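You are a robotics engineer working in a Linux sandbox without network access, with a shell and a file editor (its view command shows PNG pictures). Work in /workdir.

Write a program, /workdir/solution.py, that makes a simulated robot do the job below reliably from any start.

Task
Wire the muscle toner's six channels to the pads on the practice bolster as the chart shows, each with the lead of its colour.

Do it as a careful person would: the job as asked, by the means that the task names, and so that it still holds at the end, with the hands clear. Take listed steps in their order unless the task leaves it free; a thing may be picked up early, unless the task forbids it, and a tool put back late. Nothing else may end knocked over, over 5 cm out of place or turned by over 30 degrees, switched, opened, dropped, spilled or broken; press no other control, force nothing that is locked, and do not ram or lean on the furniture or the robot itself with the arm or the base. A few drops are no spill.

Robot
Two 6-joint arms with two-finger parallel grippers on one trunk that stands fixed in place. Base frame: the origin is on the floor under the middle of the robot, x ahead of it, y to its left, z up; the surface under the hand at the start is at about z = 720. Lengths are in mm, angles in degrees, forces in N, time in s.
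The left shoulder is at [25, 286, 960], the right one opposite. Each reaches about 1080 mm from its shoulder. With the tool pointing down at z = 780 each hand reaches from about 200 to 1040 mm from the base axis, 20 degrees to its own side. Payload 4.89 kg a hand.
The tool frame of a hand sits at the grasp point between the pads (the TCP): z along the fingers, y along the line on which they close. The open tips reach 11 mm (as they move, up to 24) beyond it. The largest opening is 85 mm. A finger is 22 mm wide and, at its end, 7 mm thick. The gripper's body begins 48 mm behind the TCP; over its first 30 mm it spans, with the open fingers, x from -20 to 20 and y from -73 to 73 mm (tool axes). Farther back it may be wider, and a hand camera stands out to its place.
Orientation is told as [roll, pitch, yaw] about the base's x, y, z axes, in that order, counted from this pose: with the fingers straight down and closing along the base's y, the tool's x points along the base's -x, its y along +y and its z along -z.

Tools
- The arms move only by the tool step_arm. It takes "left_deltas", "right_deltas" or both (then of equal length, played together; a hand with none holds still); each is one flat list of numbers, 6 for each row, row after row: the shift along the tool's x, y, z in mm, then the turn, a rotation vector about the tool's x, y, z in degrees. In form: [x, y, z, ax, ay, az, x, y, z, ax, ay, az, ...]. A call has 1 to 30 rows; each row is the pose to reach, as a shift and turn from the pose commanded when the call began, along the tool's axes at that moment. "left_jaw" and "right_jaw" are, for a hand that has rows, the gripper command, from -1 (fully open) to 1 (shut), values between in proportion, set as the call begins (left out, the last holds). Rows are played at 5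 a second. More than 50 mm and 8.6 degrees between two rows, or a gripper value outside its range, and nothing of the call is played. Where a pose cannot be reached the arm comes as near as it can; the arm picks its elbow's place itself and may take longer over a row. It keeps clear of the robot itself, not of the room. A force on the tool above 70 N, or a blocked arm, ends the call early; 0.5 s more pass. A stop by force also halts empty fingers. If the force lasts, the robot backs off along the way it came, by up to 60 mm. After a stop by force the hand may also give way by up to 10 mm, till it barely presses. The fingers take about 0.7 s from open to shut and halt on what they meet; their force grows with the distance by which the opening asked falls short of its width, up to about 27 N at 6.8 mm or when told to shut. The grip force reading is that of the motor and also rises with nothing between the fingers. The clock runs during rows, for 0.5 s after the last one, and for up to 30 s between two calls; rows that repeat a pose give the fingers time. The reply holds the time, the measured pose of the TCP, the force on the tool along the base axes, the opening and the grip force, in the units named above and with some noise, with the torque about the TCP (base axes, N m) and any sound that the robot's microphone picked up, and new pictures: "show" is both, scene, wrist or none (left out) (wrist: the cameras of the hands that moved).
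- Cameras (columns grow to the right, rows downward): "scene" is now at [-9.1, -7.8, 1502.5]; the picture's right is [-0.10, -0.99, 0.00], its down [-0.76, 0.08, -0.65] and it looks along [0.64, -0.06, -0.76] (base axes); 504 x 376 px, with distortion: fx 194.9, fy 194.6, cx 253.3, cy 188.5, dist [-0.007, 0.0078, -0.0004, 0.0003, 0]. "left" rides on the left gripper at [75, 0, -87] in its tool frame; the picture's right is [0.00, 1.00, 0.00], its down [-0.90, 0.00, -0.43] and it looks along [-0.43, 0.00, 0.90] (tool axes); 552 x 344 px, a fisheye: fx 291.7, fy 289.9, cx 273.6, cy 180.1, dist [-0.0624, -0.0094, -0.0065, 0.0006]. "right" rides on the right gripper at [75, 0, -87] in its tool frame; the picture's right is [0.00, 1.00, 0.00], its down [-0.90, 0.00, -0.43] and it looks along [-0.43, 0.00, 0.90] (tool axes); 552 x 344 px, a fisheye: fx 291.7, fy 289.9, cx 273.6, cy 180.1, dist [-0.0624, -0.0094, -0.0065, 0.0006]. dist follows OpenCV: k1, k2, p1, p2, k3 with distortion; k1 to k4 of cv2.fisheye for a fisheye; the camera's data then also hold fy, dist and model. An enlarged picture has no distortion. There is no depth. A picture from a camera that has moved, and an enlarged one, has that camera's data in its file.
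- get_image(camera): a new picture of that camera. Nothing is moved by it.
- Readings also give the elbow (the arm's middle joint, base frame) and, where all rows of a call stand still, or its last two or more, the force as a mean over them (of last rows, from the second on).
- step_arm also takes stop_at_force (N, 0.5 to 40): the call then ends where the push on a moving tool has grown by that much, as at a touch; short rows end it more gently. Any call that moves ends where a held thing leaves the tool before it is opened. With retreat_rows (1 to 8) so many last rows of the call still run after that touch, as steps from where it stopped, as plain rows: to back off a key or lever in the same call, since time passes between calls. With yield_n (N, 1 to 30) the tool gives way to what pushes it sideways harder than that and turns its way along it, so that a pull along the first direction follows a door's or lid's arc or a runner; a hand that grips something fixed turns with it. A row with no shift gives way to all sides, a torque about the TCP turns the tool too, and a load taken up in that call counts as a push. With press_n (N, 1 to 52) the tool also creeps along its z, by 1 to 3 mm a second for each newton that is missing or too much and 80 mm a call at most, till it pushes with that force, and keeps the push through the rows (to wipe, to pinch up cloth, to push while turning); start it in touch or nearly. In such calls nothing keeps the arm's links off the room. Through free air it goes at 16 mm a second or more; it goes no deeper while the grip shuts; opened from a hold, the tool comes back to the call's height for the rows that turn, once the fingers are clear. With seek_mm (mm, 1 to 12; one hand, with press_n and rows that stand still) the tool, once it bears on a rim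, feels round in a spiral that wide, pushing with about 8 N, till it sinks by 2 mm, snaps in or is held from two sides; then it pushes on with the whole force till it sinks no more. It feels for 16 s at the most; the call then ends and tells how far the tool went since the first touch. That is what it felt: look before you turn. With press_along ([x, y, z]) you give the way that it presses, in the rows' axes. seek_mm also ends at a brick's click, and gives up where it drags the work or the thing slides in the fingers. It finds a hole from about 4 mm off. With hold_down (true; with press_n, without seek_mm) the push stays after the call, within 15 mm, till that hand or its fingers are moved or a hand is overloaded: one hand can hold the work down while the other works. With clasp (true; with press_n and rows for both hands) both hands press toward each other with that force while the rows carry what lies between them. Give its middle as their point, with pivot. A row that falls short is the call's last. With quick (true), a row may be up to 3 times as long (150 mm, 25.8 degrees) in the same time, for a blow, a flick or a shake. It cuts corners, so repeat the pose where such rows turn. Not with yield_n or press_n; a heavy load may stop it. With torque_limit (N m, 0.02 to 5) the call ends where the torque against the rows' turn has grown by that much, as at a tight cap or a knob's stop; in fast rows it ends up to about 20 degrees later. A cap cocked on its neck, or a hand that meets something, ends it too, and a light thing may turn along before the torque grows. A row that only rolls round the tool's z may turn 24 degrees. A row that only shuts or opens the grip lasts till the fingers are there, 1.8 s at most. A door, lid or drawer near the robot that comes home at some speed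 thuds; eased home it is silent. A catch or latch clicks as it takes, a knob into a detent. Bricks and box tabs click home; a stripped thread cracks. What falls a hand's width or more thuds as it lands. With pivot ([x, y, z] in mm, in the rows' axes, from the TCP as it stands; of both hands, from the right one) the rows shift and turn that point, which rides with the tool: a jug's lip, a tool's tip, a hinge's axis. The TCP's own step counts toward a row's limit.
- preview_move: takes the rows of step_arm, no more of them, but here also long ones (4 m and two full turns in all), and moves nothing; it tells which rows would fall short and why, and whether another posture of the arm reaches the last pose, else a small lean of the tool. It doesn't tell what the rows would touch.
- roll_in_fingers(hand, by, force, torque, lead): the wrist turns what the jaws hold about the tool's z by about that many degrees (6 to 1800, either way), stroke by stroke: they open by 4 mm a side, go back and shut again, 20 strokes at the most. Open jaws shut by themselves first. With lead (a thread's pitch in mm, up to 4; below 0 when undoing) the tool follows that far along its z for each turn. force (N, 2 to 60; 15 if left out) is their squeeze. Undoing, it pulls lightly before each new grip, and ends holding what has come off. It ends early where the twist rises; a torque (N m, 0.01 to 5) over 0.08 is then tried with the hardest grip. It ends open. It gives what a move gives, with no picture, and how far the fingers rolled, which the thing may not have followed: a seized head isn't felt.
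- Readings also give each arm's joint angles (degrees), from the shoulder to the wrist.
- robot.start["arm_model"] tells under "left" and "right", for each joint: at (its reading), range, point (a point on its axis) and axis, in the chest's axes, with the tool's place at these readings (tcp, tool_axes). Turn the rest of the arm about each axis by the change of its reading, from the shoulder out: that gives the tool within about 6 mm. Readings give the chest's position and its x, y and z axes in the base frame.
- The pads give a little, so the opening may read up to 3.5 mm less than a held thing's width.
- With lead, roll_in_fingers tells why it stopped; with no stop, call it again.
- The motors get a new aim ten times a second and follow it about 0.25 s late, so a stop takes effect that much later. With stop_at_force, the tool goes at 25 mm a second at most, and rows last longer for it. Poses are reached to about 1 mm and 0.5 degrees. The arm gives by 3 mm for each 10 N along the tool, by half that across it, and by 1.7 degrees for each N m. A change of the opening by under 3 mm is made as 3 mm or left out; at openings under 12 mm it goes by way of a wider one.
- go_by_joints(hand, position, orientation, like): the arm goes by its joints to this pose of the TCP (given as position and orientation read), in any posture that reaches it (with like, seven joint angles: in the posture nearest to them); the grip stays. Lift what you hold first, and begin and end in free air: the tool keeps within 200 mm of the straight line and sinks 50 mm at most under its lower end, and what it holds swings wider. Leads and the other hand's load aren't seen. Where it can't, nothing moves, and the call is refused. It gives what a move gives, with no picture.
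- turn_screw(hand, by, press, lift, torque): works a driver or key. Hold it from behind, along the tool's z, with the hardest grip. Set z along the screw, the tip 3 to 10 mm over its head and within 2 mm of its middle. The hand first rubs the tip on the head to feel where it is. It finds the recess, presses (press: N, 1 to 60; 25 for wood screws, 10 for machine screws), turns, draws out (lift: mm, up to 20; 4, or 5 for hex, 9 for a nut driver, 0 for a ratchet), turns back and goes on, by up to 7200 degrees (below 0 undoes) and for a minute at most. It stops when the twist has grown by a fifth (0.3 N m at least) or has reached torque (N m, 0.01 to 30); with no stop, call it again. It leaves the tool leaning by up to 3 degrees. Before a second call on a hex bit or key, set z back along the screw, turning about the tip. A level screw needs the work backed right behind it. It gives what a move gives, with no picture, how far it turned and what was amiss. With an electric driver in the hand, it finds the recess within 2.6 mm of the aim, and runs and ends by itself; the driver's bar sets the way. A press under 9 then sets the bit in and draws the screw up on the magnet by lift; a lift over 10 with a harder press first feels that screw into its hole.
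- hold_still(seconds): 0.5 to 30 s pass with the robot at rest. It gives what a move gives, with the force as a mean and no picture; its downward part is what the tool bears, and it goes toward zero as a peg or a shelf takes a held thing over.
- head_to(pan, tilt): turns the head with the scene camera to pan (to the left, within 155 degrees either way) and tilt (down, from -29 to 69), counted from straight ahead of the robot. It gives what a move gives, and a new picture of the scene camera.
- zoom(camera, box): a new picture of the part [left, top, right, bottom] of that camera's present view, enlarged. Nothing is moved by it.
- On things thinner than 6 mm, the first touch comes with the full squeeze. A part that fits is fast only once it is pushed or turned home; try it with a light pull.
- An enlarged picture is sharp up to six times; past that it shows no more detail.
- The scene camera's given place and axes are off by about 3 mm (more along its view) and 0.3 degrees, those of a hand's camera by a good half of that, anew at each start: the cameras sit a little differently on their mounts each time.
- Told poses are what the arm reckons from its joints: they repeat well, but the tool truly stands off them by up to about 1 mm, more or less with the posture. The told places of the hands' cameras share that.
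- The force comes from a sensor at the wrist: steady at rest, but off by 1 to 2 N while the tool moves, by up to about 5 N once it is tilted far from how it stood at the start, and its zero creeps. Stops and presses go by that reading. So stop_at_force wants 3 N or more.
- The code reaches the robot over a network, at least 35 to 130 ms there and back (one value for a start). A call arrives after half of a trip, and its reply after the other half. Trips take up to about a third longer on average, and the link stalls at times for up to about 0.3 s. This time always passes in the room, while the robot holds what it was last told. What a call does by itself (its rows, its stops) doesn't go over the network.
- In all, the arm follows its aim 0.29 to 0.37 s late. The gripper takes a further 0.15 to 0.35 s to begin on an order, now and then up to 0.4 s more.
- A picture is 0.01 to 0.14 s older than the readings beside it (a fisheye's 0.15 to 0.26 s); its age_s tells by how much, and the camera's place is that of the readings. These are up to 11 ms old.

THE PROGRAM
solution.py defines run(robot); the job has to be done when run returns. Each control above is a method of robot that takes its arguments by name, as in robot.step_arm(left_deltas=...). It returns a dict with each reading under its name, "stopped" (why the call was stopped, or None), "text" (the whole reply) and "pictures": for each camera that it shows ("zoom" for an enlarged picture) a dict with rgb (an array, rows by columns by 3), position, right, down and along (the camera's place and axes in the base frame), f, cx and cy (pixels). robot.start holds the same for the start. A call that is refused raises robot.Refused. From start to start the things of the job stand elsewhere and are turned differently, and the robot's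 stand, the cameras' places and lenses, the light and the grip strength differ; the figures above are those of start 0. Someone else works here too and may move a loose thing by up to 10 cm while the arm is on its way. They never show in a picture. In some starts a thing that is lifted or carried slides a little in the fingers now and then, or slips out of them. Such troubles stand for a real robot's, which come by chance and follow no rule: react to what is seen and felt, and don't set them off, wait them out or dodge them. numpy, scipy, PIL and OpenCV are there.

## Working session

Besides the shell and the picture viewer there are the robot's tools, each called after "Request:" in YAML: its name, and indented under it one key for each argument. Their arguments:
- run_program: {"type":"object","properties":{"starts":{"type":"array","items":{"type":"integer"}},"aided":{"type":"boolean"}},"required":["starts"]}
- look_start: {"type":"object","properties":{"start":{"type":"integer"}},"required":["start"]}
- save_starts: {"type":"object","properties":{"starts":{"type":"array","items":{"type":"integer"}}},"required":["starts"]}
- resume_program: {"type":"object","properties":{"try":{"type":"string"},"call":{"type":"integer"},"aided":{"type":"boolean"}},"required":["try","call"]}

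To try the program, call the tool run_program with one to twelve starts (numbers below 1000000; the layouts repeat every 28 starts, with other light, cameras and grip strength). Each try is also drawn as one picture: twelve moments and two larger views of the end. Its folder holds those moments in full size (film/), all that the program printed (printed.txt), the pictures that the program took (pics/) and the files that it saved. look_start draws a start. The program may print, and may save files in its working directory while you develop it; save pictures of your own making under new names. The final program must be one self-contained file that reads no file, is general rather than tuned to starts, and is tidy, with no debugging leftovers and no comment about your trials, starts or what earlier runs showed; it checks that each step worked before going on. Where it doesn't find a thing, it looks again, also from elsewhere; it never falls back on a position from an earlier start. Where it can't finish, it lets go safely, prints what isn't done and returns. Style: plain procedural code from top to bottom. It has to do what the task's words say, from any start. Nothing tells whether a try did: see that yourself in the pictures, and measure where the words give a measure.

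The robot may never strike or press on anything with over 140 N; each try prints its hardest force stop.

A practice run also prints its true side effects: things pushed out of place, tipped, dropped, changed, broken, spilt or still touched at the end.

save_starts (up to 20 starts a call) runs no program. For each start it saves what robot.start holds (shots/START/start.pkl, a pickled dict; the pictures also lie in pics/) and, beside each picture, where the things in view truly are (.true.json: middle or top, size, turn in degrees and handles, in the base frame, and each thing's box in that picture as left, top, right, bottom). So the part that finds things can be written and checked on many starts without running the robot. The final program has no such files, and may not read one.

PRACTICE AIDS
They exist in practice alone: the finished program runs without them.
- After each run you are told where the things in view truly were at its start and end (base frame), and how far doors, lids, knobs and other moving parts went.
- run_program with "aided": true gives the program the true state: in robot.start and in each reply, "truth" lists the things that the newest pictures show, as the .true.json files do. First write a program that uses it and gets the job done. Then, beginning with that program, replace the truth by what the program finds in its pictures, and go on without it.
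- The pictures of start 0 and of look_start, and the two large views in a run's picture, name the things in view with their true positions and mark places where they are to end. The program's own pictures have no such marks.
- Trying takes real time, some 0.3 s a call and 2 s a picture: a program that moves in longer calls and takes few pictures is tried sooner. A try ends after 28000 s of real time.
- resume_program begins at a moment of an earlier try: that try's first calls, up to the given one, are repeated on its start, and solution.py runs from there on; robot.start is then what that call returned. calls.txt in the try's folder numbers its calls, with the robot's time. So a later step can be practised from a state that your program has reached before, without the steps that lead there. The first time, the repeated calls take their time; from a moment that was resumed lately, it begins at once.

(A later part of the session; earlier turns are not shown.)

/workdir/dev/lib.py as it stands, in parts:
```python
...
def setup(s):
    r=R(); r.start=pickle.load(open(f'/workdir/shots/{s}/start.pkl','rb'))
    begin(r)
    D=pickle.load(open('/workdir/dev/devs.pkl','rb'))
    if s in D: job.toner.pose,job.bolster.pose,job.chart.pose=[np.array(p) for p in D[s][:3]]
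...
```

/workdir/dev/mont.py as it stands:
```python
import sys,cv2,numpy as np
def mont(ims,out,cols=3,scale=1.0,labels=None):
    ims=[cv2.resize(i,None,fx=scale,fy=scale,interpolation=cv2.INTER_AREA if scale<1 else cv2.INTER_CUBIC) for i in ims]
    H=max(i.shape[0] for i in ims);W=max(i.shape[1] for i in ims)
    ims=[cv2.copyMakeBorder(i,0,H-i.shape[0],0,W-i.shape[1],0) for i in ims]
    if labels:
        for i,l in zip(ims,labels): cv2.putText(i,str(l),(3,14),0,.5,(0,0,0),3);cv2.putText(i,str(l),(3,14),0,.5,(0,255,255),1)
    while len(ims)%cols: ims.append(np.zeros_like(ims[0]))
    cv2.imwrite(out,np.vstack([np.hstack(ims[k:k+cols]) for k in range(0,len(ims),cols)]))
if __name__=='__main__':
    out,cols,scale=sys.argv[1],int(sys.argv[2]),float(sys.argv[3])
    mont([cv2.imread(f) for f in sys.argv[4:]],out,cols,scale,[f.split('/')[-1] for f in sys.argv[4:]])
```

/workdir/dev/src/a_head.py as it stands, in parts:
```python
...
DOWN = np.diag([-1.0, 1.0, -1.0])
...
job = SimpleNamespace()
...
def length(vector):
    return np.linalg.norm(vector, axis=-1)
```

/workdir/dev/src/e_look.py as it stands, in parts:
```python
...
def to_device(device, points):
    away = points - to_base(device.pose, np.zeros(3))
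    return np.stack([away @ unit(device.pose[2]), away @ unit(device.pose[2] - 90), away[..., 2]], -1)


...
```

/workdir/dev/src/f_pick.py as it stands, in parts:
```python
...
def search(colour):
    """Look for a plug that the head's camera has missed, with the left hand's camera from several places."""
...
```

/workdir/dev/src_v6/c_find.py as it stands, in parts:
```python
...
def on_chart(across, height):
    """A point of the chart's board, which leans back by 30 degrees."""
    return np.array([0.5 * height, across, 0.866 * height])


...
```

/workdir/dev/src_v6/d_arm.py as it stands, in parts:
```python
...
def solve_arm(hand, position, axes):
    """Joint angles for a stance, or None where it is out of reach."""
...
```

```bash
cd /workdir && cat > dev/t_chartgap.py <<'E'
exec(open('/workdir/dev/lib.py').read())
setup(1)
def joints(hand,ang):
    arm=job.arms[hand]
    turns = Rotation.from_rotvec(arm.axis * (ang - arm.at)[:, None], degrees=True).as_matrix()
    turn, shift, points, H = np.eye(3), np.zeros(3), [], []
    for point, axis, own in zip(arm.point, arm.axis, turns):
        points.append(turn @ point + shift); H.append(turn@axis)
        shift, turn = shift + turn @ (point - own @ point), turn @ own
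    return np.array(points),np.array(H)
def board(points):
    b = to_device(job.chart, points) @ np.array([[0.866, 0, -0.5], on_chart(1, 0), on_chart(0, 1)]).T
    return length(np.maximum(np.maximum((-3,-210,0) - b, b - (3,210,300)), 0)),b
if __name__=='__main__':
  for r in sorted(glob.glob('/workdir/runs/04[89]_start*')+glob.glob('/workdir/runs/05[1-9]_start*')):
    L=open(r+'/log.txt').read().splitlines()
    F=[np.array(eval(m.group(1))) for m in (re.search(r' fit chart (\[.*?\]) by',l) for l in L) if m]
    if not F: continue
    job.chart.pose=F[0]; best=None
    for l in L:
        m=re.search(r'move right (\[.*?\]) off \[.*?\] (\[.*?\])',l)
        if not m: continue
        p=np.array(eval(m.group(1))); o=eval(m.group(2)); ax=Rotation.from_euler('xyz',o,degrees=True).as_matrix()@DOWN
        if abs(p[2]-850)<1: p[2]=835
        a=solve_arm('right',p,ax)
        if a is None: continue
        P,H=joints('right',a); d,b=board(P)
        if best is None or d[3]<best[0][3]: best=(d.round(),p,o,b[3].round(),P[3].round(),H[3].round(2))
    print(r[-11:],'moved %2.0f'%length(F[-1][:2]-F[0][:2]),*best)
E
python dev/t_chartgap.py
```

```text
048_start28 moved  0 [878. 896. 493. 140. 239. 250.] [894. 221. 835.] [-0.0, 60.0, -122.0] [-141.  237.   97.] [781. -96. 874.] [ 0.4  -0.92 -0.  ]
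048_start35 moved  0 [822. 842. 418.  97. 203. 213.] [878. 274. 835.] [0.0, 60.0, -131.0] [-100.  190.  116.] [757. -21. 871.] [ 0.49 -0.87  0.  ]
048_start38 moved  0 [817. 840. 424. 128. 229. 239.] [944. 176. 835.] [0.0, 60.0, -125.0] [-131.  155.  103.] [ 814. -135.  874.] [ 0.35 -0.94  0.  ]
048_start44 moved  0 [932. 950. 536. 171. 259. 252.] [877. 271. 835.] [0.0, 60.0, -131.0] [-161.  276.   81.] [756. -24. 871.] [ 0.49 -0.87  0.  ]
048_start45 moved  0 [824. 842. 433.  91. 197. 221.] [936. 158. 835.] [-0.0, 60.0, -127.0] [-94. 212. 124.] [ 799. -148.  874.] [ 0.34 -0.94 -0.  ]
048_start47 moved  0 [840. 862. 465. 137. 241. 259.] [872. 236. 835.] [0.0, 60.0, -120.0] [-140.  207.   98.] [768. -85. 875.] [ 0.42 -0.91 -0.  ]
049_start29 moved  0 [765. 792. 413. 112. 205. 195.] [906. 191. 835.] [0.0, 60.0, -124.0] [-115.  113.  111.] [ 783. -122.  874.] [ 0.37 -0.93 -0.  ]
049_start31 moved 25 [814. 844. 451. 162. 263. 272.] [945. 145. 835.] [0.0, 60.0, -127.0] [-165.  146.   82.] [ 805. -161.  874.] [ 0.32 -0.95 -0.  ]
049_start32 moved  0 [899. 902. 491. 100. 156. 163.] [925. 193. 835.] [0.0, 60.0, -124.0] [-53. 296. 148.] [ 801. -120.  874.] [ 0.37 -0.93 -0.  ]
049_start33 moved  0 [843. 864. 454. 114. 219. 252.] [878. 232. 835.] [-0.0, 60.0, -121.0] [-115.  231.  112.] [771. -87. 874.] [ 0.42 -0.91 -0.  ]
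049_start34 moved  0 [870. 880. 468.  89. 174. 198.] [901. 209. 835.] [-1.0, 60.0, -123.0] [-70. 267. 138.] [ 786. -109.  875.] [ 0.39 -0.92  0.  ]
049_start36 moved  0 [826. 843. 452. 108. 200. 192.] [915. 187. 835.] [0.0, 60.0, -124.0] [-111.  190.  114.] [ 791. -126.  874.] [ 0.37 -0.93 -0.  ]
049_start37 moved  0 [933. 941. 513. 124. 174. 183.] [927. 202. 835.] [-0.0, 60.0, -124.0] [-45. 326. 152.] [ 805. -111.  874.] [ 0.38 -0.93  0.  ]
051_start30 moved  0 [877. 901. 485. 163. 262. 251.] [889. 263. 835.] [0.0, 60.0, -132.0] [-166.  199.   78.] [764. -29. 871.] [ 0.48 -0.88  0.  ]
051_start39 moved  0 [910. 924. 518. 146. 232. 229.] [925. 192. 835.] [0.0, 60.0, -124.0] [-140.  261.   97.] [ 801. -121.  874.] [ 0.37 -0.93  0.  ]
051_start40 moved 13 [824. 833. 429.  57. 157. 169.] [909. 199. 835.] [0.0, 60.0, -123.0] [-59. 222. 144.] [ 789. -116.  874.] [ 0.38 -0.93 -0.  ]
051_start41 moved  3 [817. 835. 423.  74. 180. 218.] [918. 172. 835.] [-0.0, 60.0, -125.0] [-75. 225. 135.] [ 789. -139.  874.] [ 0.35 -0.94  0.  ]
051_start42 moved 16 [833. 848. 424.  62. 167. 198.] [922. 200. 835.] [-0.0, 60.0, -124.0] [-63. 222. 141.] [ 800. -113.  874.] [ 0.38 -0.93 -0.  ]
051_start43 moved  0 [869. 876. 466.  83. 170. 169.] [943. 174. 835.] [0.0, 60.0, -126.0] [-76. 249. 134.] [ 810. -135.  874.] [ 0.35 -0.94  0.  ]
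051_start59 moved  0 [814. 842. 450. 156. 256. 266.] [946. 141. 835.] [0.0, 60.0, -127.0] [-159.  153.   86.] [ 805. -165.  874.] [ 0.32 -0.95 -0.  ]
```

```bash
cd /workdir && wc -l dev/src/* && cat dev/src/f_pick.py
```

```text
   83 dev/src/a_head.py
  111 dev/src/b_pic.py
  209 dev/src/c_find.py
  161 dev/src/d_arm.py
  198 dev/src/e_look.py
  242 dev/src/f_pick.py
  301 dev/src/g_plug.py
  191 dev/src/h_run.py
 1496 total
# ---------------------------------------------------------------- picking up and carrying plugs

def grasp_stance(plug, along=-5.0):
    """The stance in which the fingertips stand on the table on either side of a plug, leant away from a near device."""
    tips = plug.place + along * unit(plug.heading) - RADIUS * UP
    leant = [tool_axes(plug.heading, lean * unit(plug.heading)) for lean in (0, 15, -15)]
    return max(((tips - FINGERTIP * axes[:, 2], axes) for axes in leant), key=lambda stance: min(hand_room(*stance), 0))


def hand_room(position, axes):
    return (room_round(position + HAND_SHAPE[:, :3] @ axes.T) - HAND_SHAPE[:, 3]).min()


def can_take(hand, plug):
    position, axes = grasp_stance(plug)
    return reaches(hand, position, axes, 15) and reaches(hand, position + 70 * UP, axes, 10) and hand_room(position, axes) > 0


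def clutter(pic, masks, plug, along=-5.0):
    """The share of the table under the two fingers that is taken up by cords."""
    leads = sum(masks.values())
    middle = plug.place + along * unit(plug.heading) - 3 * UP
    prints = [grid(middle + side * 13 * unit(plug.heading + 90), unit(plug.heading), unit(plug.heading + 90), 24, 7, 1.0)
              for side in (-1, 1)]
    return sample(pic, leads, np.vstack(prints)).mean()


def look_from_above(hand, thing):
    """Bring the hand over a plug or a stretch of cord; returns its camera's picture and the leads' masks in that."""
    over, axes = grasp_stance(thing, 15)
    over = over + 65 * UP
    if length((stance_of(hand)[0] - over)[:2]) > 80 and reaches(hand, over + 50 * UP, axes, 5):
        travel({hand: (over + 50 * UP, axes)}, rest=0, jaws={hand: 21})
    travel({hand: (over, axes)}, rest=2, jaws={hand: 21})
    pic = picture(hand)
    return pic, lead_masks(pic)


def look_closely(hand, plug):
    """Find a plug again with the hand's camera; also tells where along it to grip."""
    for _ in range(4):
        pic, masks = look_from_above(hand, plug)
        plugs = loose_plugs(pic, masks, plug.colour, plug.place, 300, 0.7)
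        note("close", plug.colour, *[np.r_[p.place[:2], p.heading, p.score * 10] for p in plugs])  #D
        if not plugs:
            break
        seen = max(plugs, key=lambda other: other.score - length(other.place - plug.place) / 120)
        if length(seen.place - plug.place) < 35 and abs(wrap(seen.heading - plug.heading)) < 30:
            note("clutter", [100 * clutter(pic, masks, seen, along) for along in (-11, -8, -5, -2, 1)])  #D
            return seen, min((-5, -2, -8, 1, -11), key=lambda along: clutter(pic, masks, seen, along) + abs(along + 5) / 400)
        plug = seen
        if not can_take(hand, plug):
            break
    raise Trouble(f"the {plug.colour} plug is not where it was")


def search(colour):
    """Look for a plug that the head's camera has missed, with the left hand's camera from several places."""
    for spot in ((110, -120), (110, 180), (330, 150), (250, 430)):
        position, axes = to_base(job.mat.pose, (*spot, 240)), tool_axes(job.mat.pose[2])
        if reaches("left", position, axes) and hand_room(position, axes) > 30:
            travel({"left": (position, axes)}, rest=2)
            pic = picture("left")
            plugs = loose_plugs(pic, lead_masks(pic), colour, position, 500, 1.0)
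            note("SEARCH", colour, *[np.r_[p.place[:2], p.heading, p.score * 10] for p in plugs])  #D
            if plugs:
                return plugs[0]
    return None


def pinch(hand, thing, along, thickness):
    """Take a plug or a cord as deep between the fingers as the table and the cords on it allow."""
    low, axes = grasp_stance(thing, along)
    touch = min(3.5 + 2 * job.failures[thing.colour], 9)
    travel({hand: (low + 20 * UP, axes)}, step=25)
    move({hand: (low + 5.5 * UP, axes)}, step=5, rest=0, stop_at_force=touch)
    set_jaws(hand, 16)
    shift(hand, (low[2] - 6 - stance_of(hand)[0][2]) * UP, rows=4, rest=0, stop_at_force=touch)
    raised = stance_of(hand)[0][2] - low[2]
    shift(hand, 1.5 * UP, rest=0)
    set_jaws(hand, 0)
    position, axes = stance_of(hand)
    lying = thing.place + max(np.clip(raised, -2, 2), raised - 2) * UP
    offset = axes.T @ (lying - position) * (1, 0, 1)
    note("PICK", hand, thing.colour, "along", along, "raised", raised, "width", opening(hand), "offset", offset)  #D
    if opening(hand) < thickness:
        raise Trouble(f"the {thing.colour} lead did not come between the fingers")
    job.held[hand] = SimpleNamespace(colour=thing.colour, heading=thing.heading, offset=offset, thickness=thickness)
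    carry(hand, (position + 30 * UP, axes), step=15, rest=0, stop_at_force=SNAG)


def pick(hand, plug):
    """Take a plug by its barrel; False if the grip has caught a cord as well."""
    pinch(hand, *look_closely(hand, plug), 10)
    return opening(hand) < 13.5


def carry(hand, stance, step=35.0, **options):
    """Move a hand that holds a lead, and make sure that it still holds it; if it is stopped, go back a little."""
    start = stance_of(hand)[0]
    free = move({hand: stance}, step=step, **options)
    if not free:
        back = start - stance_of(hand)[0]
        shift(hand, back * 20 / max(length(back), 20), rows=2, rest=3)
    check_grip(hand)
    if not free or length(stance_of(hand)[0] - stance[0]) > 15:
        raise Trouble(f"the {hand} hand was held up on its way")


def check_grip(hand):
    grip = job.held[hand]
    if opening(hand) < 0.8 * grip.thickness:
        job.held[hand] = None
        raise Trouble(f"the {grip.colour} lead has slipped out of the fingers")


def plug_place(hand):
    position, axes = stance_of(hand)
    return position + axes @ job.held[hand].offset


def holding(hand, place, heading, toward=None, tilt=0.0):
    """The stance that puts the held plug at a place, the fingers leant toward a heading as far as the reach demands."""
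    if toward is None:
        toward = heading_of(place - job.arms[hand].point[0])
    for lean in range(0, 81, 5):
        axes = tool_axes(heading, lean * unit(toward - 90)) @ Rotation.from_euler("y", -tilt, degrees=True).as_matrix()
        if reaches(hand, place - axes @ job.held[hand].offset, axes):
            return place - axes @ job.held[hand].offset, axes
    raise Trouble(f"the {hand} hand cannot reach a place")


def put_down(hand, spot, heading):
    """Lay the held plug on the table at a spot and leave it there."""
    here = plug_place(hand)
    height = 45 + 90 * (room_round(np.linspace(here, spot + 45 * UP, 30)).min() < 60)
    if here[2] < TABLE + height - 20:
        shift(hand, (TABLE + height - here[2]) * UP, rows=5, rest=0, stop_at_force=SNAG)
    carry(hand, holding(hand, spot + height * UP, heading), rest=0, stop_at_force=SNAG)
    carry(hand, holding(hand, spot + 22 * UP, heading))
    shift(hand, -20 * UP, rows=4, rest=0, stop_at_force=3.5)
    let_go(hand)


def let_go(hand):
    set_jaws(hand, 24)
    job.held[hand] = None
    shift(hand, -85 * stance_of(hand)[1][:, 2], rows=4, rest=0)


def pin_spot(pic, masks, other, middle, size):
    """Where a fingertip bears on another lead's cord alone, outside the held lead's loop; None if there is no such place."""
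    points = grid(np.r_[middle[:2], TABLE + 3], (1, 0, 0), (0, 1, 0), size + 200, size + 200, 1.5)
    tops = {name: sample(pic, core_of(mask), points) for name, mask in masks.items()}
    clear = distance_from(loop_of(tops[job.held["left"].colour] > 0.3, 100, 1.5), 1.5)
    level = distance_from(cv2.blur(sum(tops.values()), (7, 7)) > 0.7, 1.5)
    away = length((points - plug_place("left"))[..., :2])
    fit = ((tops[other] > 0.9) & (cv2.blur(tops[other], (17, 17)) > 0.09) & (clear > 13) & (level > 10) & (away > 170)
           & (length(points - middle) < size / 2) & (room_to_edge(points) > 5))
    worth = away + 10 * np.minimum(clear, 24) + 6 * np.minimum(level, 20)
    for place in points[fit][np.argsort(-worth[fit])][::5]:
        spot = SimpleNamespace(place=place + 3 * UP, heading=job.mat.pose[2] + 90)
        axes, outlook = tool_axes(spot.heading), place + 40 * unit(spot.heading) + 90 * UP
        if can_take("right", spot) and reaches("right", outlook, axes, 10) and hand_room(place + FINGERTIP * UP, axes) > 10:
            return spot
    return None


def pin_neighbour():
    """Keep the lead that is most entangled with the held one on the table, with the right fingertips on its cord."""
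    shared = overlaps()[job.held["left"].colour]
    other = max(shared, key=shared.get)
    aim = shared[other] > 40 and pin_spot(job.view, job.masks, other, plug_place("left"), 1100)
    note("PIN", other, *[f"{k}:{v}" for k, v in shared.items() if v], to_device(job.bolster, aim.place) if aim else None)  #D
    if aim:
        pic, masks = look_from_above("right", SimpleNamespace(place=aim.place + 25 * unit(aim.heading), heading=aim.heading))
        spot = pin_spot(pic, masks, other, aim.place, 110)
        note("PIN at", (spot.place - aim.place) if spot else None)  #D
        if spot and not hold_down((spot.place + (FINGERTIP - 3) * UP, tool_axes(spot.heading)), PINNING_FORCE, 0):
            shift("right", -3 * UP)


def hoist():
    """Draw the held lead up clear of the others, well inside the table's edge and wide of the right elbow."""
    heading = job.held["left"].heading
    here = plug_place("left") * (1, 1, 0) + TABLE * UP
    here += max(to_device(job.mat, here)[1] - TABLE_RIGHT + 150, 0) * unit(job.mat.pose[2] + 90)
    away = (here - job.now["right_elbow"] - (0, 135, 0)) * (1, 1, 0)
    here += max(255 / length(away) - 1, 0) * away
    for height, turned in ((120, heading), (450, heading), (LEAD_LENGTH + 10, job.toner.pose[2] + 90)):
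        carry("left", holding("left", here + height * UP, turned), rest=0, stop_at_force=SNAG)
        shot(height)  #D


def trail(colour, lane):
    """Lower the hoisted lead onto a lane that far before the bolster, drawing it out toward its socket in the toner."""
    heading, socket = job.toner.pose[2] + 90, seat(job.toner, colour, 70)
    far = to_device(job.bolster, socket - (LEAD_LENGTH + 30) * unit(heading))[1]
    spot = clear_spot(to_base(job.bolster.pose, (-lane, min(far, 370), 0)), colour)
    note("lay", colour, "spot", to_device(job.bolster, spot))  #D
    along = unit(heading_of(socket - spot))
    carry("left", holding("left", spot + 50 * along + (LEAD_LENGTH - 10) * UP, heading), stop_at_force=SNAG)
    shot("over")  #D
    park("right")
    carry("left", holding("left", spot + 60 * along + (LEAD_LENGTH - 42) * UP, heading), step=1.5, rest=0)
    carry("left", holding("left", spot + 200 * along + (LEAD_LENGTH - 100) * UP, heading), step=15, rest=0)
    carry("left", holding("left", socket + 90 * UP, heading), step=30, rest=0)


def shot(tag): pass  #D


def draw_out(colour, plug):
    """Pinch a lead's cord near an end whose plug cannot be taken or seen, and lift that end over to a clear spot."""
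    anchors = [seat(device, colour) for device in seated_in(colour)]
    holds = [hold for hold in find_cord(job.view, job.masks, colour, to_base(job.mat.pose, (300, 60, 0)), 1300)
             if can_take("left", hold) and room_round(hold.place) > 45 and room_to_edge(hold.place) > 10
             and (plug is None or length(hold.place - plug.place) < 220)]
    if not holds:
        raise Trouble(f"the {colour} lead is not seen where it can be taken")
    holds.sort(key=lambda hold: abs(length(hold.place - plug.place) - 80) if plug
               else -sum(length(hold.place - anchor) for anchor in anchors))
    aim = holds[job.failures[colour] // 2 % min(len(holds), 3)]
    holds = [hold for hold in find_cord(*look_from_above("left", aim), colour, aim.place, 150)
             if abs(np.cos(np.radians(hold.heading - aim.heading))) > 0.75 and can_take("left", hold)]
    if not holds:
        raise Trouble(f"the {colour} cord is not where it was")
    hold = min(holds, key=lambda hold: length(hold.place - aim.place))
    hold.heading = aim.heading + wrap(2 * (hold.heading - aim.heading)) / 2
    pinch("left", hold, 0, 0.8)
    end = min(length(hold.place - plug.place) + 20, 200) if plug else 200
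    tether = max([LEAD_LENGTH - 150 - 1.5 * end] + [length(hold.place - anchor) for anchor in anchors])
    spot = clear_spot(to_base(job.bolster.pose, (-80, 230, 0)), colour, tether)
    ways = unit(heading_of(seat(job.toner, colour) - spot) + np.array([0, 30, -30, 60, -60, 90, -90]))
    goal = max(spot + 0.7 * end * ways, key=lambda place: min(room_round(place), room_to_edge(place) + 30, 50))
    note("DRAWOUT", colour, "end", end, "tether", tether, "hold", to_device(job.bolster, hold.place), "spot", to_device(job.bolster, spot))  #D
    aloft = max(end + 30, 120) * UP
    for place in (hold.place + 40 * ways[0] + aloft, spot + 0.2 * (goal - spot) + aloft, goal + 55 * UP):
        carry("left", holding("left", place, hold.heading), rest=0, stop_at_force=SNAG - 2)
    let_go("left")
```

```bash
cd /workdir && cat dev/src/g_plug.py dev/src/h_run.py
```

```text
# ---------------------------------------------------------------- holding the devices

def pressing(hand, point, turn, lean=60):
    """The stance in which a hand, leant far over, has the lower edge of its fingertips on a point."""
    toward = heading_of(point - job.arms[hand].point[0]) + turn
    axes = tool_axes(toward + 180, lean * unit(toward - 90))
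    return point - axes @ (-11, 0, FINGERTIP), axes


def holding_down(device, along, nearer=0.0):
    """Where the right hand holds a device, as near to a hole as the left hand allows; None if it is out of reach."""
    if device is job.bolster:
        spots = [((35, min(along + 138, 115), 69), 35)]
    else:
        spots = [((65, u + nearer, 93), turn) for u in np.linspace(min(along + 150, 126), 126, 8) for turn in (20, 8)]
        spots.append(((35, 128 + nearer, 93), 8))
    for spot, turn in spots:
        position, axes = pressing("right", to_base(device.pose, spot), turn)
        if reaches("right", position, axes, 15):
            return position, axes
    return None


def toner_out_of_reach():
    """By how much the toner has to come along its row before the right hand can hold it."""
    return next((nearer for nearer in range(0, 100, 2) if holding_down(job.toner, 126, nearer)), 100)


def draw_toner(by):
    """Hook the left fingertips over the toner's far end and draw it toward the right hand."""
    along = unit(job.toner.pose[2] - 90)
    hooks = [pressing("left", to_base(job.toner.pose, (inward, -167, 77)), -15, 48) for inward in range(70, 10, -10)]
    position, axes = next((hook for hook in hooks if reaches("left", *hook, 18)), hooks[-1])
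    travel({"left": (position + 60 * UP - 110 * axes[:, 2], axes)}, jaws={"left": 0}, rest=0)
    travel({"left": (position + 30 * UP, axes)}, step=25)
    move({"left": (position, axes)}, step=10, stop_at_force=6)
    if not shift("left", 30 * along, rows=6, rest=0, stop_at_force=6):
        shift("left", (by + 11) * along - 2 * UP, rows=8, stop_at_force=35)
    shift("left", 12 * UP - 6 * along, rest=0)
    lift_off("left")


def hold_down(stance, force, jaws):
    """Press the right fingers on a thing, so that it does not slide; tells whether the push has built up."""
    position, axes = stance
    if length(stance_of("right")[0] - position) > 150:
        travel({"right": (position + 50 * UP - 110 * axes[:, 2], axes)}, rest=0)
    travel({"right": (position + 15 * UP, axes)}, step=20, rest=2, jaws={"right": jaws})
    if shift("right", -28 * UP, rows=6, rest=0, stop_at_force=5):
        raise Trouble("the right fingers found nothing to press on")
    note("touch", stance_of("right")[0] - position)  #D
    for _ in range(3):
        for push in sorted({min(force, 30), force}):
            shift("right", np.zeros(3), rest=6, press_n=push, press_along=(-UP @ axes).tolist(), hold_down=True)
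        if force_on("right")[2] > 0.75 * force:
            return True
    return False


def steady(device, colour):
    """Hold a device down near a lead's hole; False if the right hand cannot reach it."""
    stance = holding_down(device, hole_of(device, colour)[1])
    if stance and not hold_down(stance, HOLDING_FORCE, 10):
        raise Trouble(f"the right hand could not hold the {device.name} down")
    return stance is not None


def lift_off(hand):
    shift(hand, 45 * UP, rows=3, rest=0)
    shift(hand, 35 * UP - 110 * stance_of(hand)[1][:, 2], rows=4, rest=0)


# ---------------------------------------------------------------- plugging in

def refit(device):
    """Find a device exactly from the left hand, which hovers before it; False if it stands somewhere else by now."""
    pic = picture("left")
    hidden = cv2.dilate(sum(colour_masks(pic).values()), None, iterations=2)
    cv2.fillPoly(hidden, [FINGERS_IN_VIEW], 1)
    image = np.where(hidden > 0, np.nan, brightness(pic))
    near, score = fit_device(pic, image, device, device.pose, (17, 17, 5), 4)
    far, rival = fit_device(pic, image, device, device.pose, (110, 110, 15), 5)
    note("refit", device.name, near, "by", near - device.pose, "score", score, rival)  #D
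    if max(score, rival) < 0.22:
        raise Trouble(f"the {device.name} is not where it was")
    device.pose = far if rival > score + 0.03 else near
    return device.pose is near


def before(device, back, up=0.0, aside=0.0, tilt=0.0):
    """The stance that has the held plug that far before, above and beside its seat, with its pin raised by an angle."""
    grip = job.held["left"]
    _, axes = holding("left", seat(device, grip.colour, -5, 50), device.pose[2], device.pose[2] + 90, tilt)
    return seat(device, grip.colour, back, up) + aside * unit(device.pose[2] - 90) - axes @ grip.offset, axes


def approach(device):
    """Bring the held plug before a device, far enough from the row's first hole to see all of it, and find it exactly."""
    aside = max(0, -22 - hole_of(device, job.held["left"].colour)[1]) if device is job.toner else 0
    for _ in range(3):
        carry("left", before(device, 35, 80, aside), rest=2)
        if refit(device):
            return
    raise Trouble(f"the {device.name} could not be made out")


def slot_view(ahead):
    """An enlarged picture of what lies that far ahead of the held plug's middle, seen between the fingers."""
    middle = plug_place("left") - ahead * stance_of("left")[1][:, 0]
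    return enlarged("left", picture("left"), box_round(middle, 26))


def barrel_front(pic):
    """The top of the held barrel's round front in a picture from the left hand."""
    grip, axes = job.held["left"], stance_of("left")[1]
    points = grid(plug_place("left") - axes @ (BARREL - 4, 0, RADIUS), axes[:, 1], -axes[:, 0], 25, 40, 0.2)
    hue = LEADS[grip.colour] - np.mean(LEADS[grip.colour])
    rgb = sample(pic, pic["rgb"], points)
    vivid = np.sqrt(np.clip(rgb @ hue / (hue @ hue), 0.8 * (rgb.max(2) > 240), 0.8))
    ahead, aside = np.mgrid[-50:16, -40:41] * 0.2
    off = np.hypot(aside, np.maximum(ahead + 5.7, 0))
    inside, rim = (off > 3) & (off < 5.7), (off > 5.9) & (off < 7.5) & (ahead > -5.7)
    scores = cv2.matchTemplate(np.float32(vivid), np.float32(inside / inside.sum() - rim / rim.sum()), cv2.TM_CCORR)
    _, score, _, (column, row) = cv2.minMaxLoc(scores)
    note("front", (row + 50) * 0.2 - 24, (column + 40) * 0.2 - 12.5, "score", score)  #D
    if score < 0.18:
        raise Trouble(f"the {grip.colour} plug is not seen in the fingers")
    return points[row + 50, column + 40]


def pin_showing(pic, front):
    """How much of the pin shows beyond the barrel's front against a dark ground."""
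    axes = stance_of("left")[1]
    strip = sample(pic, brightness(pic), grid(front - 7.5 * axes[:, 0], axes[:, 1], -axes[:, 0], 8, 14, 0.2))
    contrast = strip[:, 15:26].mean(1) - np.minimum(strip[:, :8].mean(1), strip[:, -8:].mean(1))
    return 0.5 + 0.2 * np.cumsum(contrast - 0.3).argmax()


def measure_grip(device):
    """See how the plug sits in the fingers: the further its pin hangs down, the less of it shows beyond the barrel."""
    grip, axes = job.held["left"], before(device, 0)[1]
    hole = hole_of(device, grip.colour)
    dark = hole + ((0, -21.5 * np.sign(hole[1]), 4) if device is job.toner else (-10, 0, -30))
    carry("left", (to_base(device.pose, dark) - axes @ (grip.offset + (-50, 0, 31)), axes), step=15, rest=2)
    pic = slot_view(18)
    front = barrel_front(pic)
    pin = pin_showing(pic, front)
    tilt = (8.6 - pin) / 0.35 if pin > 1 else 32.0
    grip.tilt = max(tilt, -12) if abs(tilt) > 4 else 0.0
    sin, cos = np.sin(np.radians(grip.tilt)), np.cos(np.radians(grip.tilt))
    raised = max(0, 15 * sin - 5 * cos, -24 * sin)
    position, axes = stance_of("left")
    grip.offset = (front - position) @ axes + (BARREL * cos + RADIUS * sin + raised, 0, RADIUS * cos - BARREL * sin - raised)
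    note("GRIP", "pin", pin, "tilt", grip.tilt, "offset", grip.offset)  #D


def find_hole(pic, device, hole):
    """Where the dark hole lies that is expected at a point of a device's front."""
    points = grid(hole, unit(device.pose[2] - 90), UP, 22, 22, 0.2)
    face = cv2.GaussianBlur(sample(pic, brightness(pic), points), (0, 0), 3)
    spokes = [(int(round(18 * np.sin(t))), int(round(18 * np.cos(t)))) for t in np.radians(np.arange(0, 360, 45))]
    core = cv2.GaussianBlur(face, (0, 0), 4)
    contrast = np.sort([np.roll(face, spoke, (0, 1)) for spoke in spokes], 0)[1] - core
    contrast = contrast[18:-18, 18:-18]
    row, column = np.unravel_index(contrast.argmax(), contrast.shape)
    note("hole", (column + 18) * 0.2 - 11, (row + 18) * 0.2 - 11, "contrast", contrast.max())  #D
    if contrast.max() < 0.15:
        return hole
    return on_plane(pic, project(pic, points[row + 18, column + 18]), hole, UP)


def steer(place):
    """Shift the held plug to a place, to within a millimetre, unless it touches something on the way."""
    for _ in range(3):
        error = place - plug_place("left")
        if length(error) > 0.7 and length(force_on("left") - job.held["left"].load) < 4:
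            shift("left", error, rows=int(length(error) / 5) + 1, stop_at_force=8)


def start_plug(device):
    """Bring the pin level before its hole and feel it in until it meets the catch; returns the hole's place or None."""
    grip, inward = job.held["left"], unit(device.pose[2])
    carry("left", before(device, 22), step=8, rest=2, stop_at_force=10)
    hole = find_hole(slot_view(30), device, to_base(device.pose, hole_of(device, grip.colour)))
    if grip.tilt:
        carry("left", before(device, 26, tilt=grip.tilt), rest=2, stop_at_force=10)
    job.snapped, grip.load = False, force_on("left")
    for width, up in ((3, 0), (4, 3), (4, -3)):
        steer(hole - (TIP + 8) * inward + up * UP)
        shift("left", np.zeros(3), press_n=10, seek_mm=width, press_along=(inward @ stance_of("left")[1]).tolist())
        check_grip("left")
        tip = plug_place("left") + TIP * inward - hole
        note("START", grip.colour, device.name, "depth", tip @ inward, "u", tip @ unit(device.pose[2] - 90), "z", tip[2], "snap", job.snapped, extra()[:120])  #D
        if job.snapped or (tip @ inward > 2.5 and "sank" in (job.now["stopped"] or "")):
            return hole
        shift("left", -11 * inward, rows=2, rest=2)
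    return None


def push_on(device, hole, force, give, rocking=()):
    """Push a started plug, yielding to its sides, until it snaps in, bears a force or has given by a length.

    Returns whether the fingers met any resistance.
    """
    grip, inward, rocking = job.held["left"], unit(device.pose[2]), list(rocking)
    limit, met = plug_place("left") @ inward + 14, False
    pushes = []  #D
    for _ in range(25):
        position, axes = stance_of("left")
        felt = force_on("left") - grip.load
        push, depth = -felt @ inward, plug_place("left") @ inward
        pushes.append("%.0f,%.0f,%.0f/%.1f" % (push, felt @ unit(device.pose[2] - 90), felt[2], (plug_place("left") - hole) @ inward + TIP))  #D
        if push > 4 and not met:
            limit, met = depth + give, True
        at_front = (position + axes @ (-11, 0, FINGERTIP) - hole) @ inward > 0
        if job.snapped or (push > force and not rocking) or depth > limit or at_front:
            break
        shift("left", rocking.pop(0) if push > force else 2.5 * inward + 0.15 * (felt + push * inward))
    note("HOME", device.name, hole_of(device, grip.colour)[1], job.snapped, "w", opening("left"), *pushes)  #D
    for _ in range(4):
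        felt = force_on("left") - grip.load
        if length(felt) > 8:
            shift("left", felt / 6)
    return met


def grip_anew(device, place, along, deep, width):
    """Open the fingers round a plug whose pin rests in a hole, and close them upright at another place along it."""
    grip, axes = job.held["left"], before(device, 0)[1]
    grip.offset = np.array([along, grip.offset[1], deep])
    set_jaws("left", 18)
    move({"left": (place - axes @ grip.offset, axes)}, step=10, rest=2)
    grip.load = force_on("left")
    set_jaws("left", width)


def tap_home(device, hole):
    """Give the plug's shoulder short, brisk pushes, against which a device that slides under a slow one stands."""
    set_jaws("left", 9.5)
    for _ in range(3):
        if not job.snapped and push_on(device, hole, 4, 0):
            row = np.r_[unit(device.pose[2]) @ stance_of("left")[1], 0, 0, 0]
            call("step_arm", left_deltas=np.outer((-26, -26, 13, 13, 0, 0), row).ravel().tolist())
            note("TAP", job.snapped, force_on("left"), extra())  #D


def push_home(device, hole, steadied):
    """Push a plug home by its barrel or else from behind, where it is free to line up; if it stays out, take it again."""
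    place, side = plug_place("left") * (1, 1, 0) + hole[2] * UP, unit(device.pose[2] - 90)
    push_on(device, hole, 28, 4.5 if steadied else 2.5)
    if not job.snapped:
        grip_anew(device, place, -29, 14, 5)
        rocking = [-3 * UP, 6 * UP, -3 * UP, 1.5 * side, -3 * side, 1.5 * side]
        if push_on(device, hole, PUSHING_FORCE, 7 if steadied else 0.5, rocking) and not job.snapped:
            tap_home(device, hole)
            place = plug_place("left") * (1, 1, 0) + hole[2] * UP
    if not job.snapped:
        grip_anew(device, place, -10, 18, 0)
        check_grip("left")


def plug_in(device):
    """Plug the lead that the left hand holds into a device until it is heard to snap in, the right hand holding it down."""
    colour = job.held["left"].colour
    for _ in range(3):
        approach(device)
        measure_grip(device)
        steadied = steady(device, colour)
        hole = start_plug(device)
        if hole is not None:
            push_home(device, hole, steadied)
        if job.snapped:
            job.seated.add((colour, device.name))
            let_go("left")
        else:
            note("AGAIN", colour, device.name)  #D
            shift("left", -30 * unit(device.pose[2]), rows=3)
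        if steadied:
            lift_off("right")
        if job.snapped:
            return
    raise Trouble(f"the {colour} plug did not snap into the {device.name}")


def unplug(colour):
    """Take a lead's plug straight out of the toner again."""
    job.held["left"] = SimpleNamespace(colour=colour, heading=job.toner.pose[2], offset=np.array([-7.0, 0, 19]), thickness=10)
    set_jaws("left", 20)
    approach(job.toner)
    carry("left", before(job.toner, 0, 35), step=15)
    steadied = steady(job.toner, colour)
    carry("left", before(job.toner, 0), step=8, rest=2, stop_at_force=8)
    set_jaws("left", 0)
    shift("left", -40 * unit(job.toner.pose[2]), rows=20)
    if steadied:
        lift_off("right")
    check_grip("left")
    job.seated.remove((colour, "toner"))
    carry("left", before(job.toner, 70, 90), rest=0, stop_at_force=SNAG)


# ---------------------------------------------------------------- the job

def lies_in_front(colour, width):
    """Whether a stretch of a lead lies in a strip of this width before the bolster, where the next leads are laid."""
    lane = to_base(job.bolster.pose, grid(np.array([-85, 0, 0]), (0, 1, 0), (1, 0, 0), width, 150, 2.0))
    return sample(job.view, core_of(job.masks[colour]), lane).sum() > 50


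def can_reach(plug):
    return plug is not None and any(can_take(hand, plug) for hand in HANDS)


def urgency(colour):
    """A loose lead right before the bolster comes first, then a half-wired one, then one along the front or just moved."""
    if seated_in(colour):
        return 65
    return 20 * (colour == job.moved or lies_in_front(colour, 760)) + 57 * lies_in_front(colour, 300)


def difficulty(plug):
    if not can_reach(plug):
        return 15
    awkward = not can_take("left", plug) or grasp_stance(plug)[1][2, 2] > -0.99
    return 30 * clutter(job.view, job.masks, plug) + 3 * awkward + to_device(job.mat, plug.place)[0] / 100 - 4 * plug.score


def next_lead():
    """The colour to work on next and its best plug, if one is seen; None if nothing is left to try.

    Of equally urgent leads, those are preferred that lie on top and cross one other at the most.
    The last pads wait for the first sockets, whose leads end just before those pads when they are laid out.
    """
    shared, costs = overlaps(), {}
    colours = [colour for colour in LEADS if len(seated_in(colour)) < 2 and job.failures[colour] < ATTEMPTS]
    for colour in colours:
        tangle = min(len(pieces(colour)), 5) + min(sorted(shared[colour].values())[-2] / 100, 10)
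        hindrance = sum(5 * max(job.wiring[colour][1] - job.wiring[other][0] - 2, 0) for other in colours if other != colour)
        costs[colour] = tangle + hindrance + job.failures[colour] * (4 if urgency(colour) else 8) - urgency(colour)
    for p in job.plugs:  #D
        if p.colour in costs: note("  plug", p.colour, to_device(job.bolster, p.place)[:2].round(), p.heading, "score", p.score, "clutter", clutter(job.view, job.masks, p), "pieces", len(pieces(p.colour)), "take", [can_take(h, p) for h in HANDS], "cost", costs[p.colour], difficulty(p))  #D
    choices = [(colour, plug) for colour in colours for plug in [p for p in job.plugs if p.colour == colour] or [None]]
    return min(choices, key=lambda choice: costs[choice[0]] + difficulty(choice[1]), default=None)


def lay_out(colour):
    """Trail the held lead up to the toner, until its other plug comes to lie between the bolster and the table's edge."""
    lane, middle = 72, to_base(job.bolster.pose, (-40, 170, 0))
    by_the_pads = to_base(job.bolster.pose, grid(np.array([20, 130, 0]), (0, 1, 0), (1, 0, 0), 200, 160, 2.0))
    for change in (25, 15, 10, 0):
        trail(colour, lane)
        approach(job.toner)
        carry("left", before(job.toner, 25, 35), step=15, rest=8, stop_at_force=2 * SNAG)
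        pic = enlarged("scene", picture("scene"), box_round(middle, 260))
        masks = lead_masks(pic)
        tails = loose_plugs(pic, masks, colour, middle, 500, 1.2)[:1]
        note("TAIL", colour, *[np.r_[to_device(job.bolster, t.place)[:2], room_to_edge(t.place), room_round(t.place), 10 * t.score].round() for t in tails], sample(pic, core_of(masks[colour]), by_the_pads).sum())  #D
        if not change or any(room_round(tail.place) > 33 and room_to_edge(tail.place) > 18 for tail in tails):
            return
        lane += change if sample(pic, core_of(masks[colour]), by_the_pads).sum() > 20 else -change
        carry("left", before(job.toner, 70, 90), rest=0)


def connect(plug):
    """Plug in one end of a lead, the toner's first. A plug that the left hand cannot get alone is only moved to a better place."""
    hand = "left" if can_take("left", plug) else "right"
    device = job.bolster if (plug.colour, "toner") in job.seated else job.toner
    if not pick(hand, plug) or hand == "right":
        put_down(hand, clear_spot(plug.place + 100 * unit(plug.heading), plug.colour), job.held[hand].heading)
        return
    if seated_in(plug.colour):
        lifted = plug_place("left") + 100 * UP + 20 * unit(heading_of(seat(*seated_in(plug.colour), plug.colour) - plug.place))
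        carry("left", holding("left", lifted, plug.heading), rest=0, stop_at_force=SNAG)
        carry("left", before(device, 70, 90), rest=0, stop_at_force=SNAG)
    else:
        pin_neighbour()
        shot("pin")  #D
        hoist()
        lay_out(plug.colour)
    plug_in(device)


def work_on(colour, plug):
    """Bring a lead one step further by its plug.

    Where that is hidden, hemmed in or keeps failing, the lead is laid out anew or moved by its cord.
    """
    plug = plug or search(colour)
    if can_reach(plug) and job.failures[colour] % 3 < 2:
        connect(plug)
    elif (colour, "toner") in job.seated and job.failures[colour] % 4 < 3:
        unplug(colour)
        lay_out(colour)
        plug_in(job.toner)
    else:
        draw_out(colour, plug)


def lay_aside(hand):
    """Put a held plug down so that its cord stays stretched out on the table."""
    colour = job.held[hand].colour
    park(*(other for other in HANDS if not job.held[other]))
    if seated_in(colour):
        put_down(hand, clear_spot(to_base(job.bolster.pose, (-80, 230, 0)), colour), job.bolster.pose[2] - 90)
    else:
        put_down(hand, clear_spot(plug_place(hand), colour), job.toner.pose[2] + 90)


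def back_out():
    """After a step has failed, take the hands off the devices and lay down what is held."""
    if job.held["left"] and room_round(plug_place("left")) < 50:
        shift("left", 30 * unit(heading_of(stance_of("left")[1][:, 0])), rows=3, rest=0, stop_at_force=2 * SNAG)
        shift("left", 70 * UP, rows=3, rest=0, stop_at_force=SNAG)
    if not job.held["right"] and stance_of("right")[1][2, 2] > -0.7 and stance_of("right")[0][2] < TABLE + 160:
        lift_off("right")
    for hand in HANDS:
        try:
            if job.held[hand]:
                lay_aside(hand)
        except (Trouble, job.robot.Refused):
            if job.held[hand]:
                drop = plug_place(hand)[2] - TABLE - 10
                shift(hand, -drop * UP, rows=int(abs(drop) / 25) + 1, rest=0, stop_at_force=4)
        if job.held[hand] or opening(hand) < 9 or stance_of(hand)[0][2] < TABLE + 100:
            let_go(hand)


def begin(robot):
    job.robot, job.now = robot, robot.start
    job.arms = {hand: arm_model(hand) for hand in HANDS}
    job.toner, job.bolster, job.chart, job.mat = toner_model(), bolster_model(), chart_model(), mat_model()
    job.held, job.failures = dict.fromkeys(HANDS), dict.fromkeys(LEADS, 0)
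    job.wiring, job.seated, job.moved, job.snapped = None, set(), None, False


def bring_toner_within_reach():
    """Draw the toner toward the right hand, by a little only, if that hand could not hold it where it stands."""
    places = []
    for _ in range(3):
        heading = job.toner.pose[2]
        travel({"left": (to_base(job.toner.pose, (-50, 20, 135)), tool_axes(heading, 10 * unit(heading)))}, jaws={"left": 12}, rest=2)
        if refit(job.toner):
            places.append(job.toner.pose[:2])
            by = min(toner_out_of_reach() + 4, 34 - length(places[-1] - places[0]))
            note("DRAW", toner_out_of_reach(), by)  #D
            if by < 5:
                return
            draw_toner(by)


def attempt(step, *arguments):
    """Take a step, and back out of it if it fails; tells whether it has worked."""
    try:
        step(*arguments)
        return True
    except (Trouble, job.robot.Refused) as trouble:
        note("TROUBLE", step.__name__, str(trouble))  #D
        print(f"Setback: {trouble}.")
        picture("scene")  #D
        back_out()
        return False


def wire_up():
    """Work lead by lead. A round that seats no plug counts against its lead, until that has had its attempts."""
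    park(*HANDS)
    survey()
    if not job.seated and not holding_down(job.toner, 126, -20):
        attempt(bring_toner_within_reach)
        park("left")
    look_over_table()
    while choice := next_lead():
        if len(job.seated) >= 2 * NLEADS: break  #D
        (colour, plug), seated = choice, len(job.seated)
        job.moved = colour if attempt(work_on, colour, plug) else None
        park(*HANDS)
        look_over_table()
        job.failures[colour] += len(job.seated) <= seated


def report():
    missing = [f"the {colour} lead is not in the {name}" for colour in LEADS for name in ("toner", "bolster")
               if (colour, name) not in job.seated]
    print(f"Not done: {'; '.join(missing)}." if missing else "All six channels are wired as the chart shows.")


def run(robot):
    begin(robot)
    for _ in range(3):
        if attempt(wire_up):
            break
    report()
```

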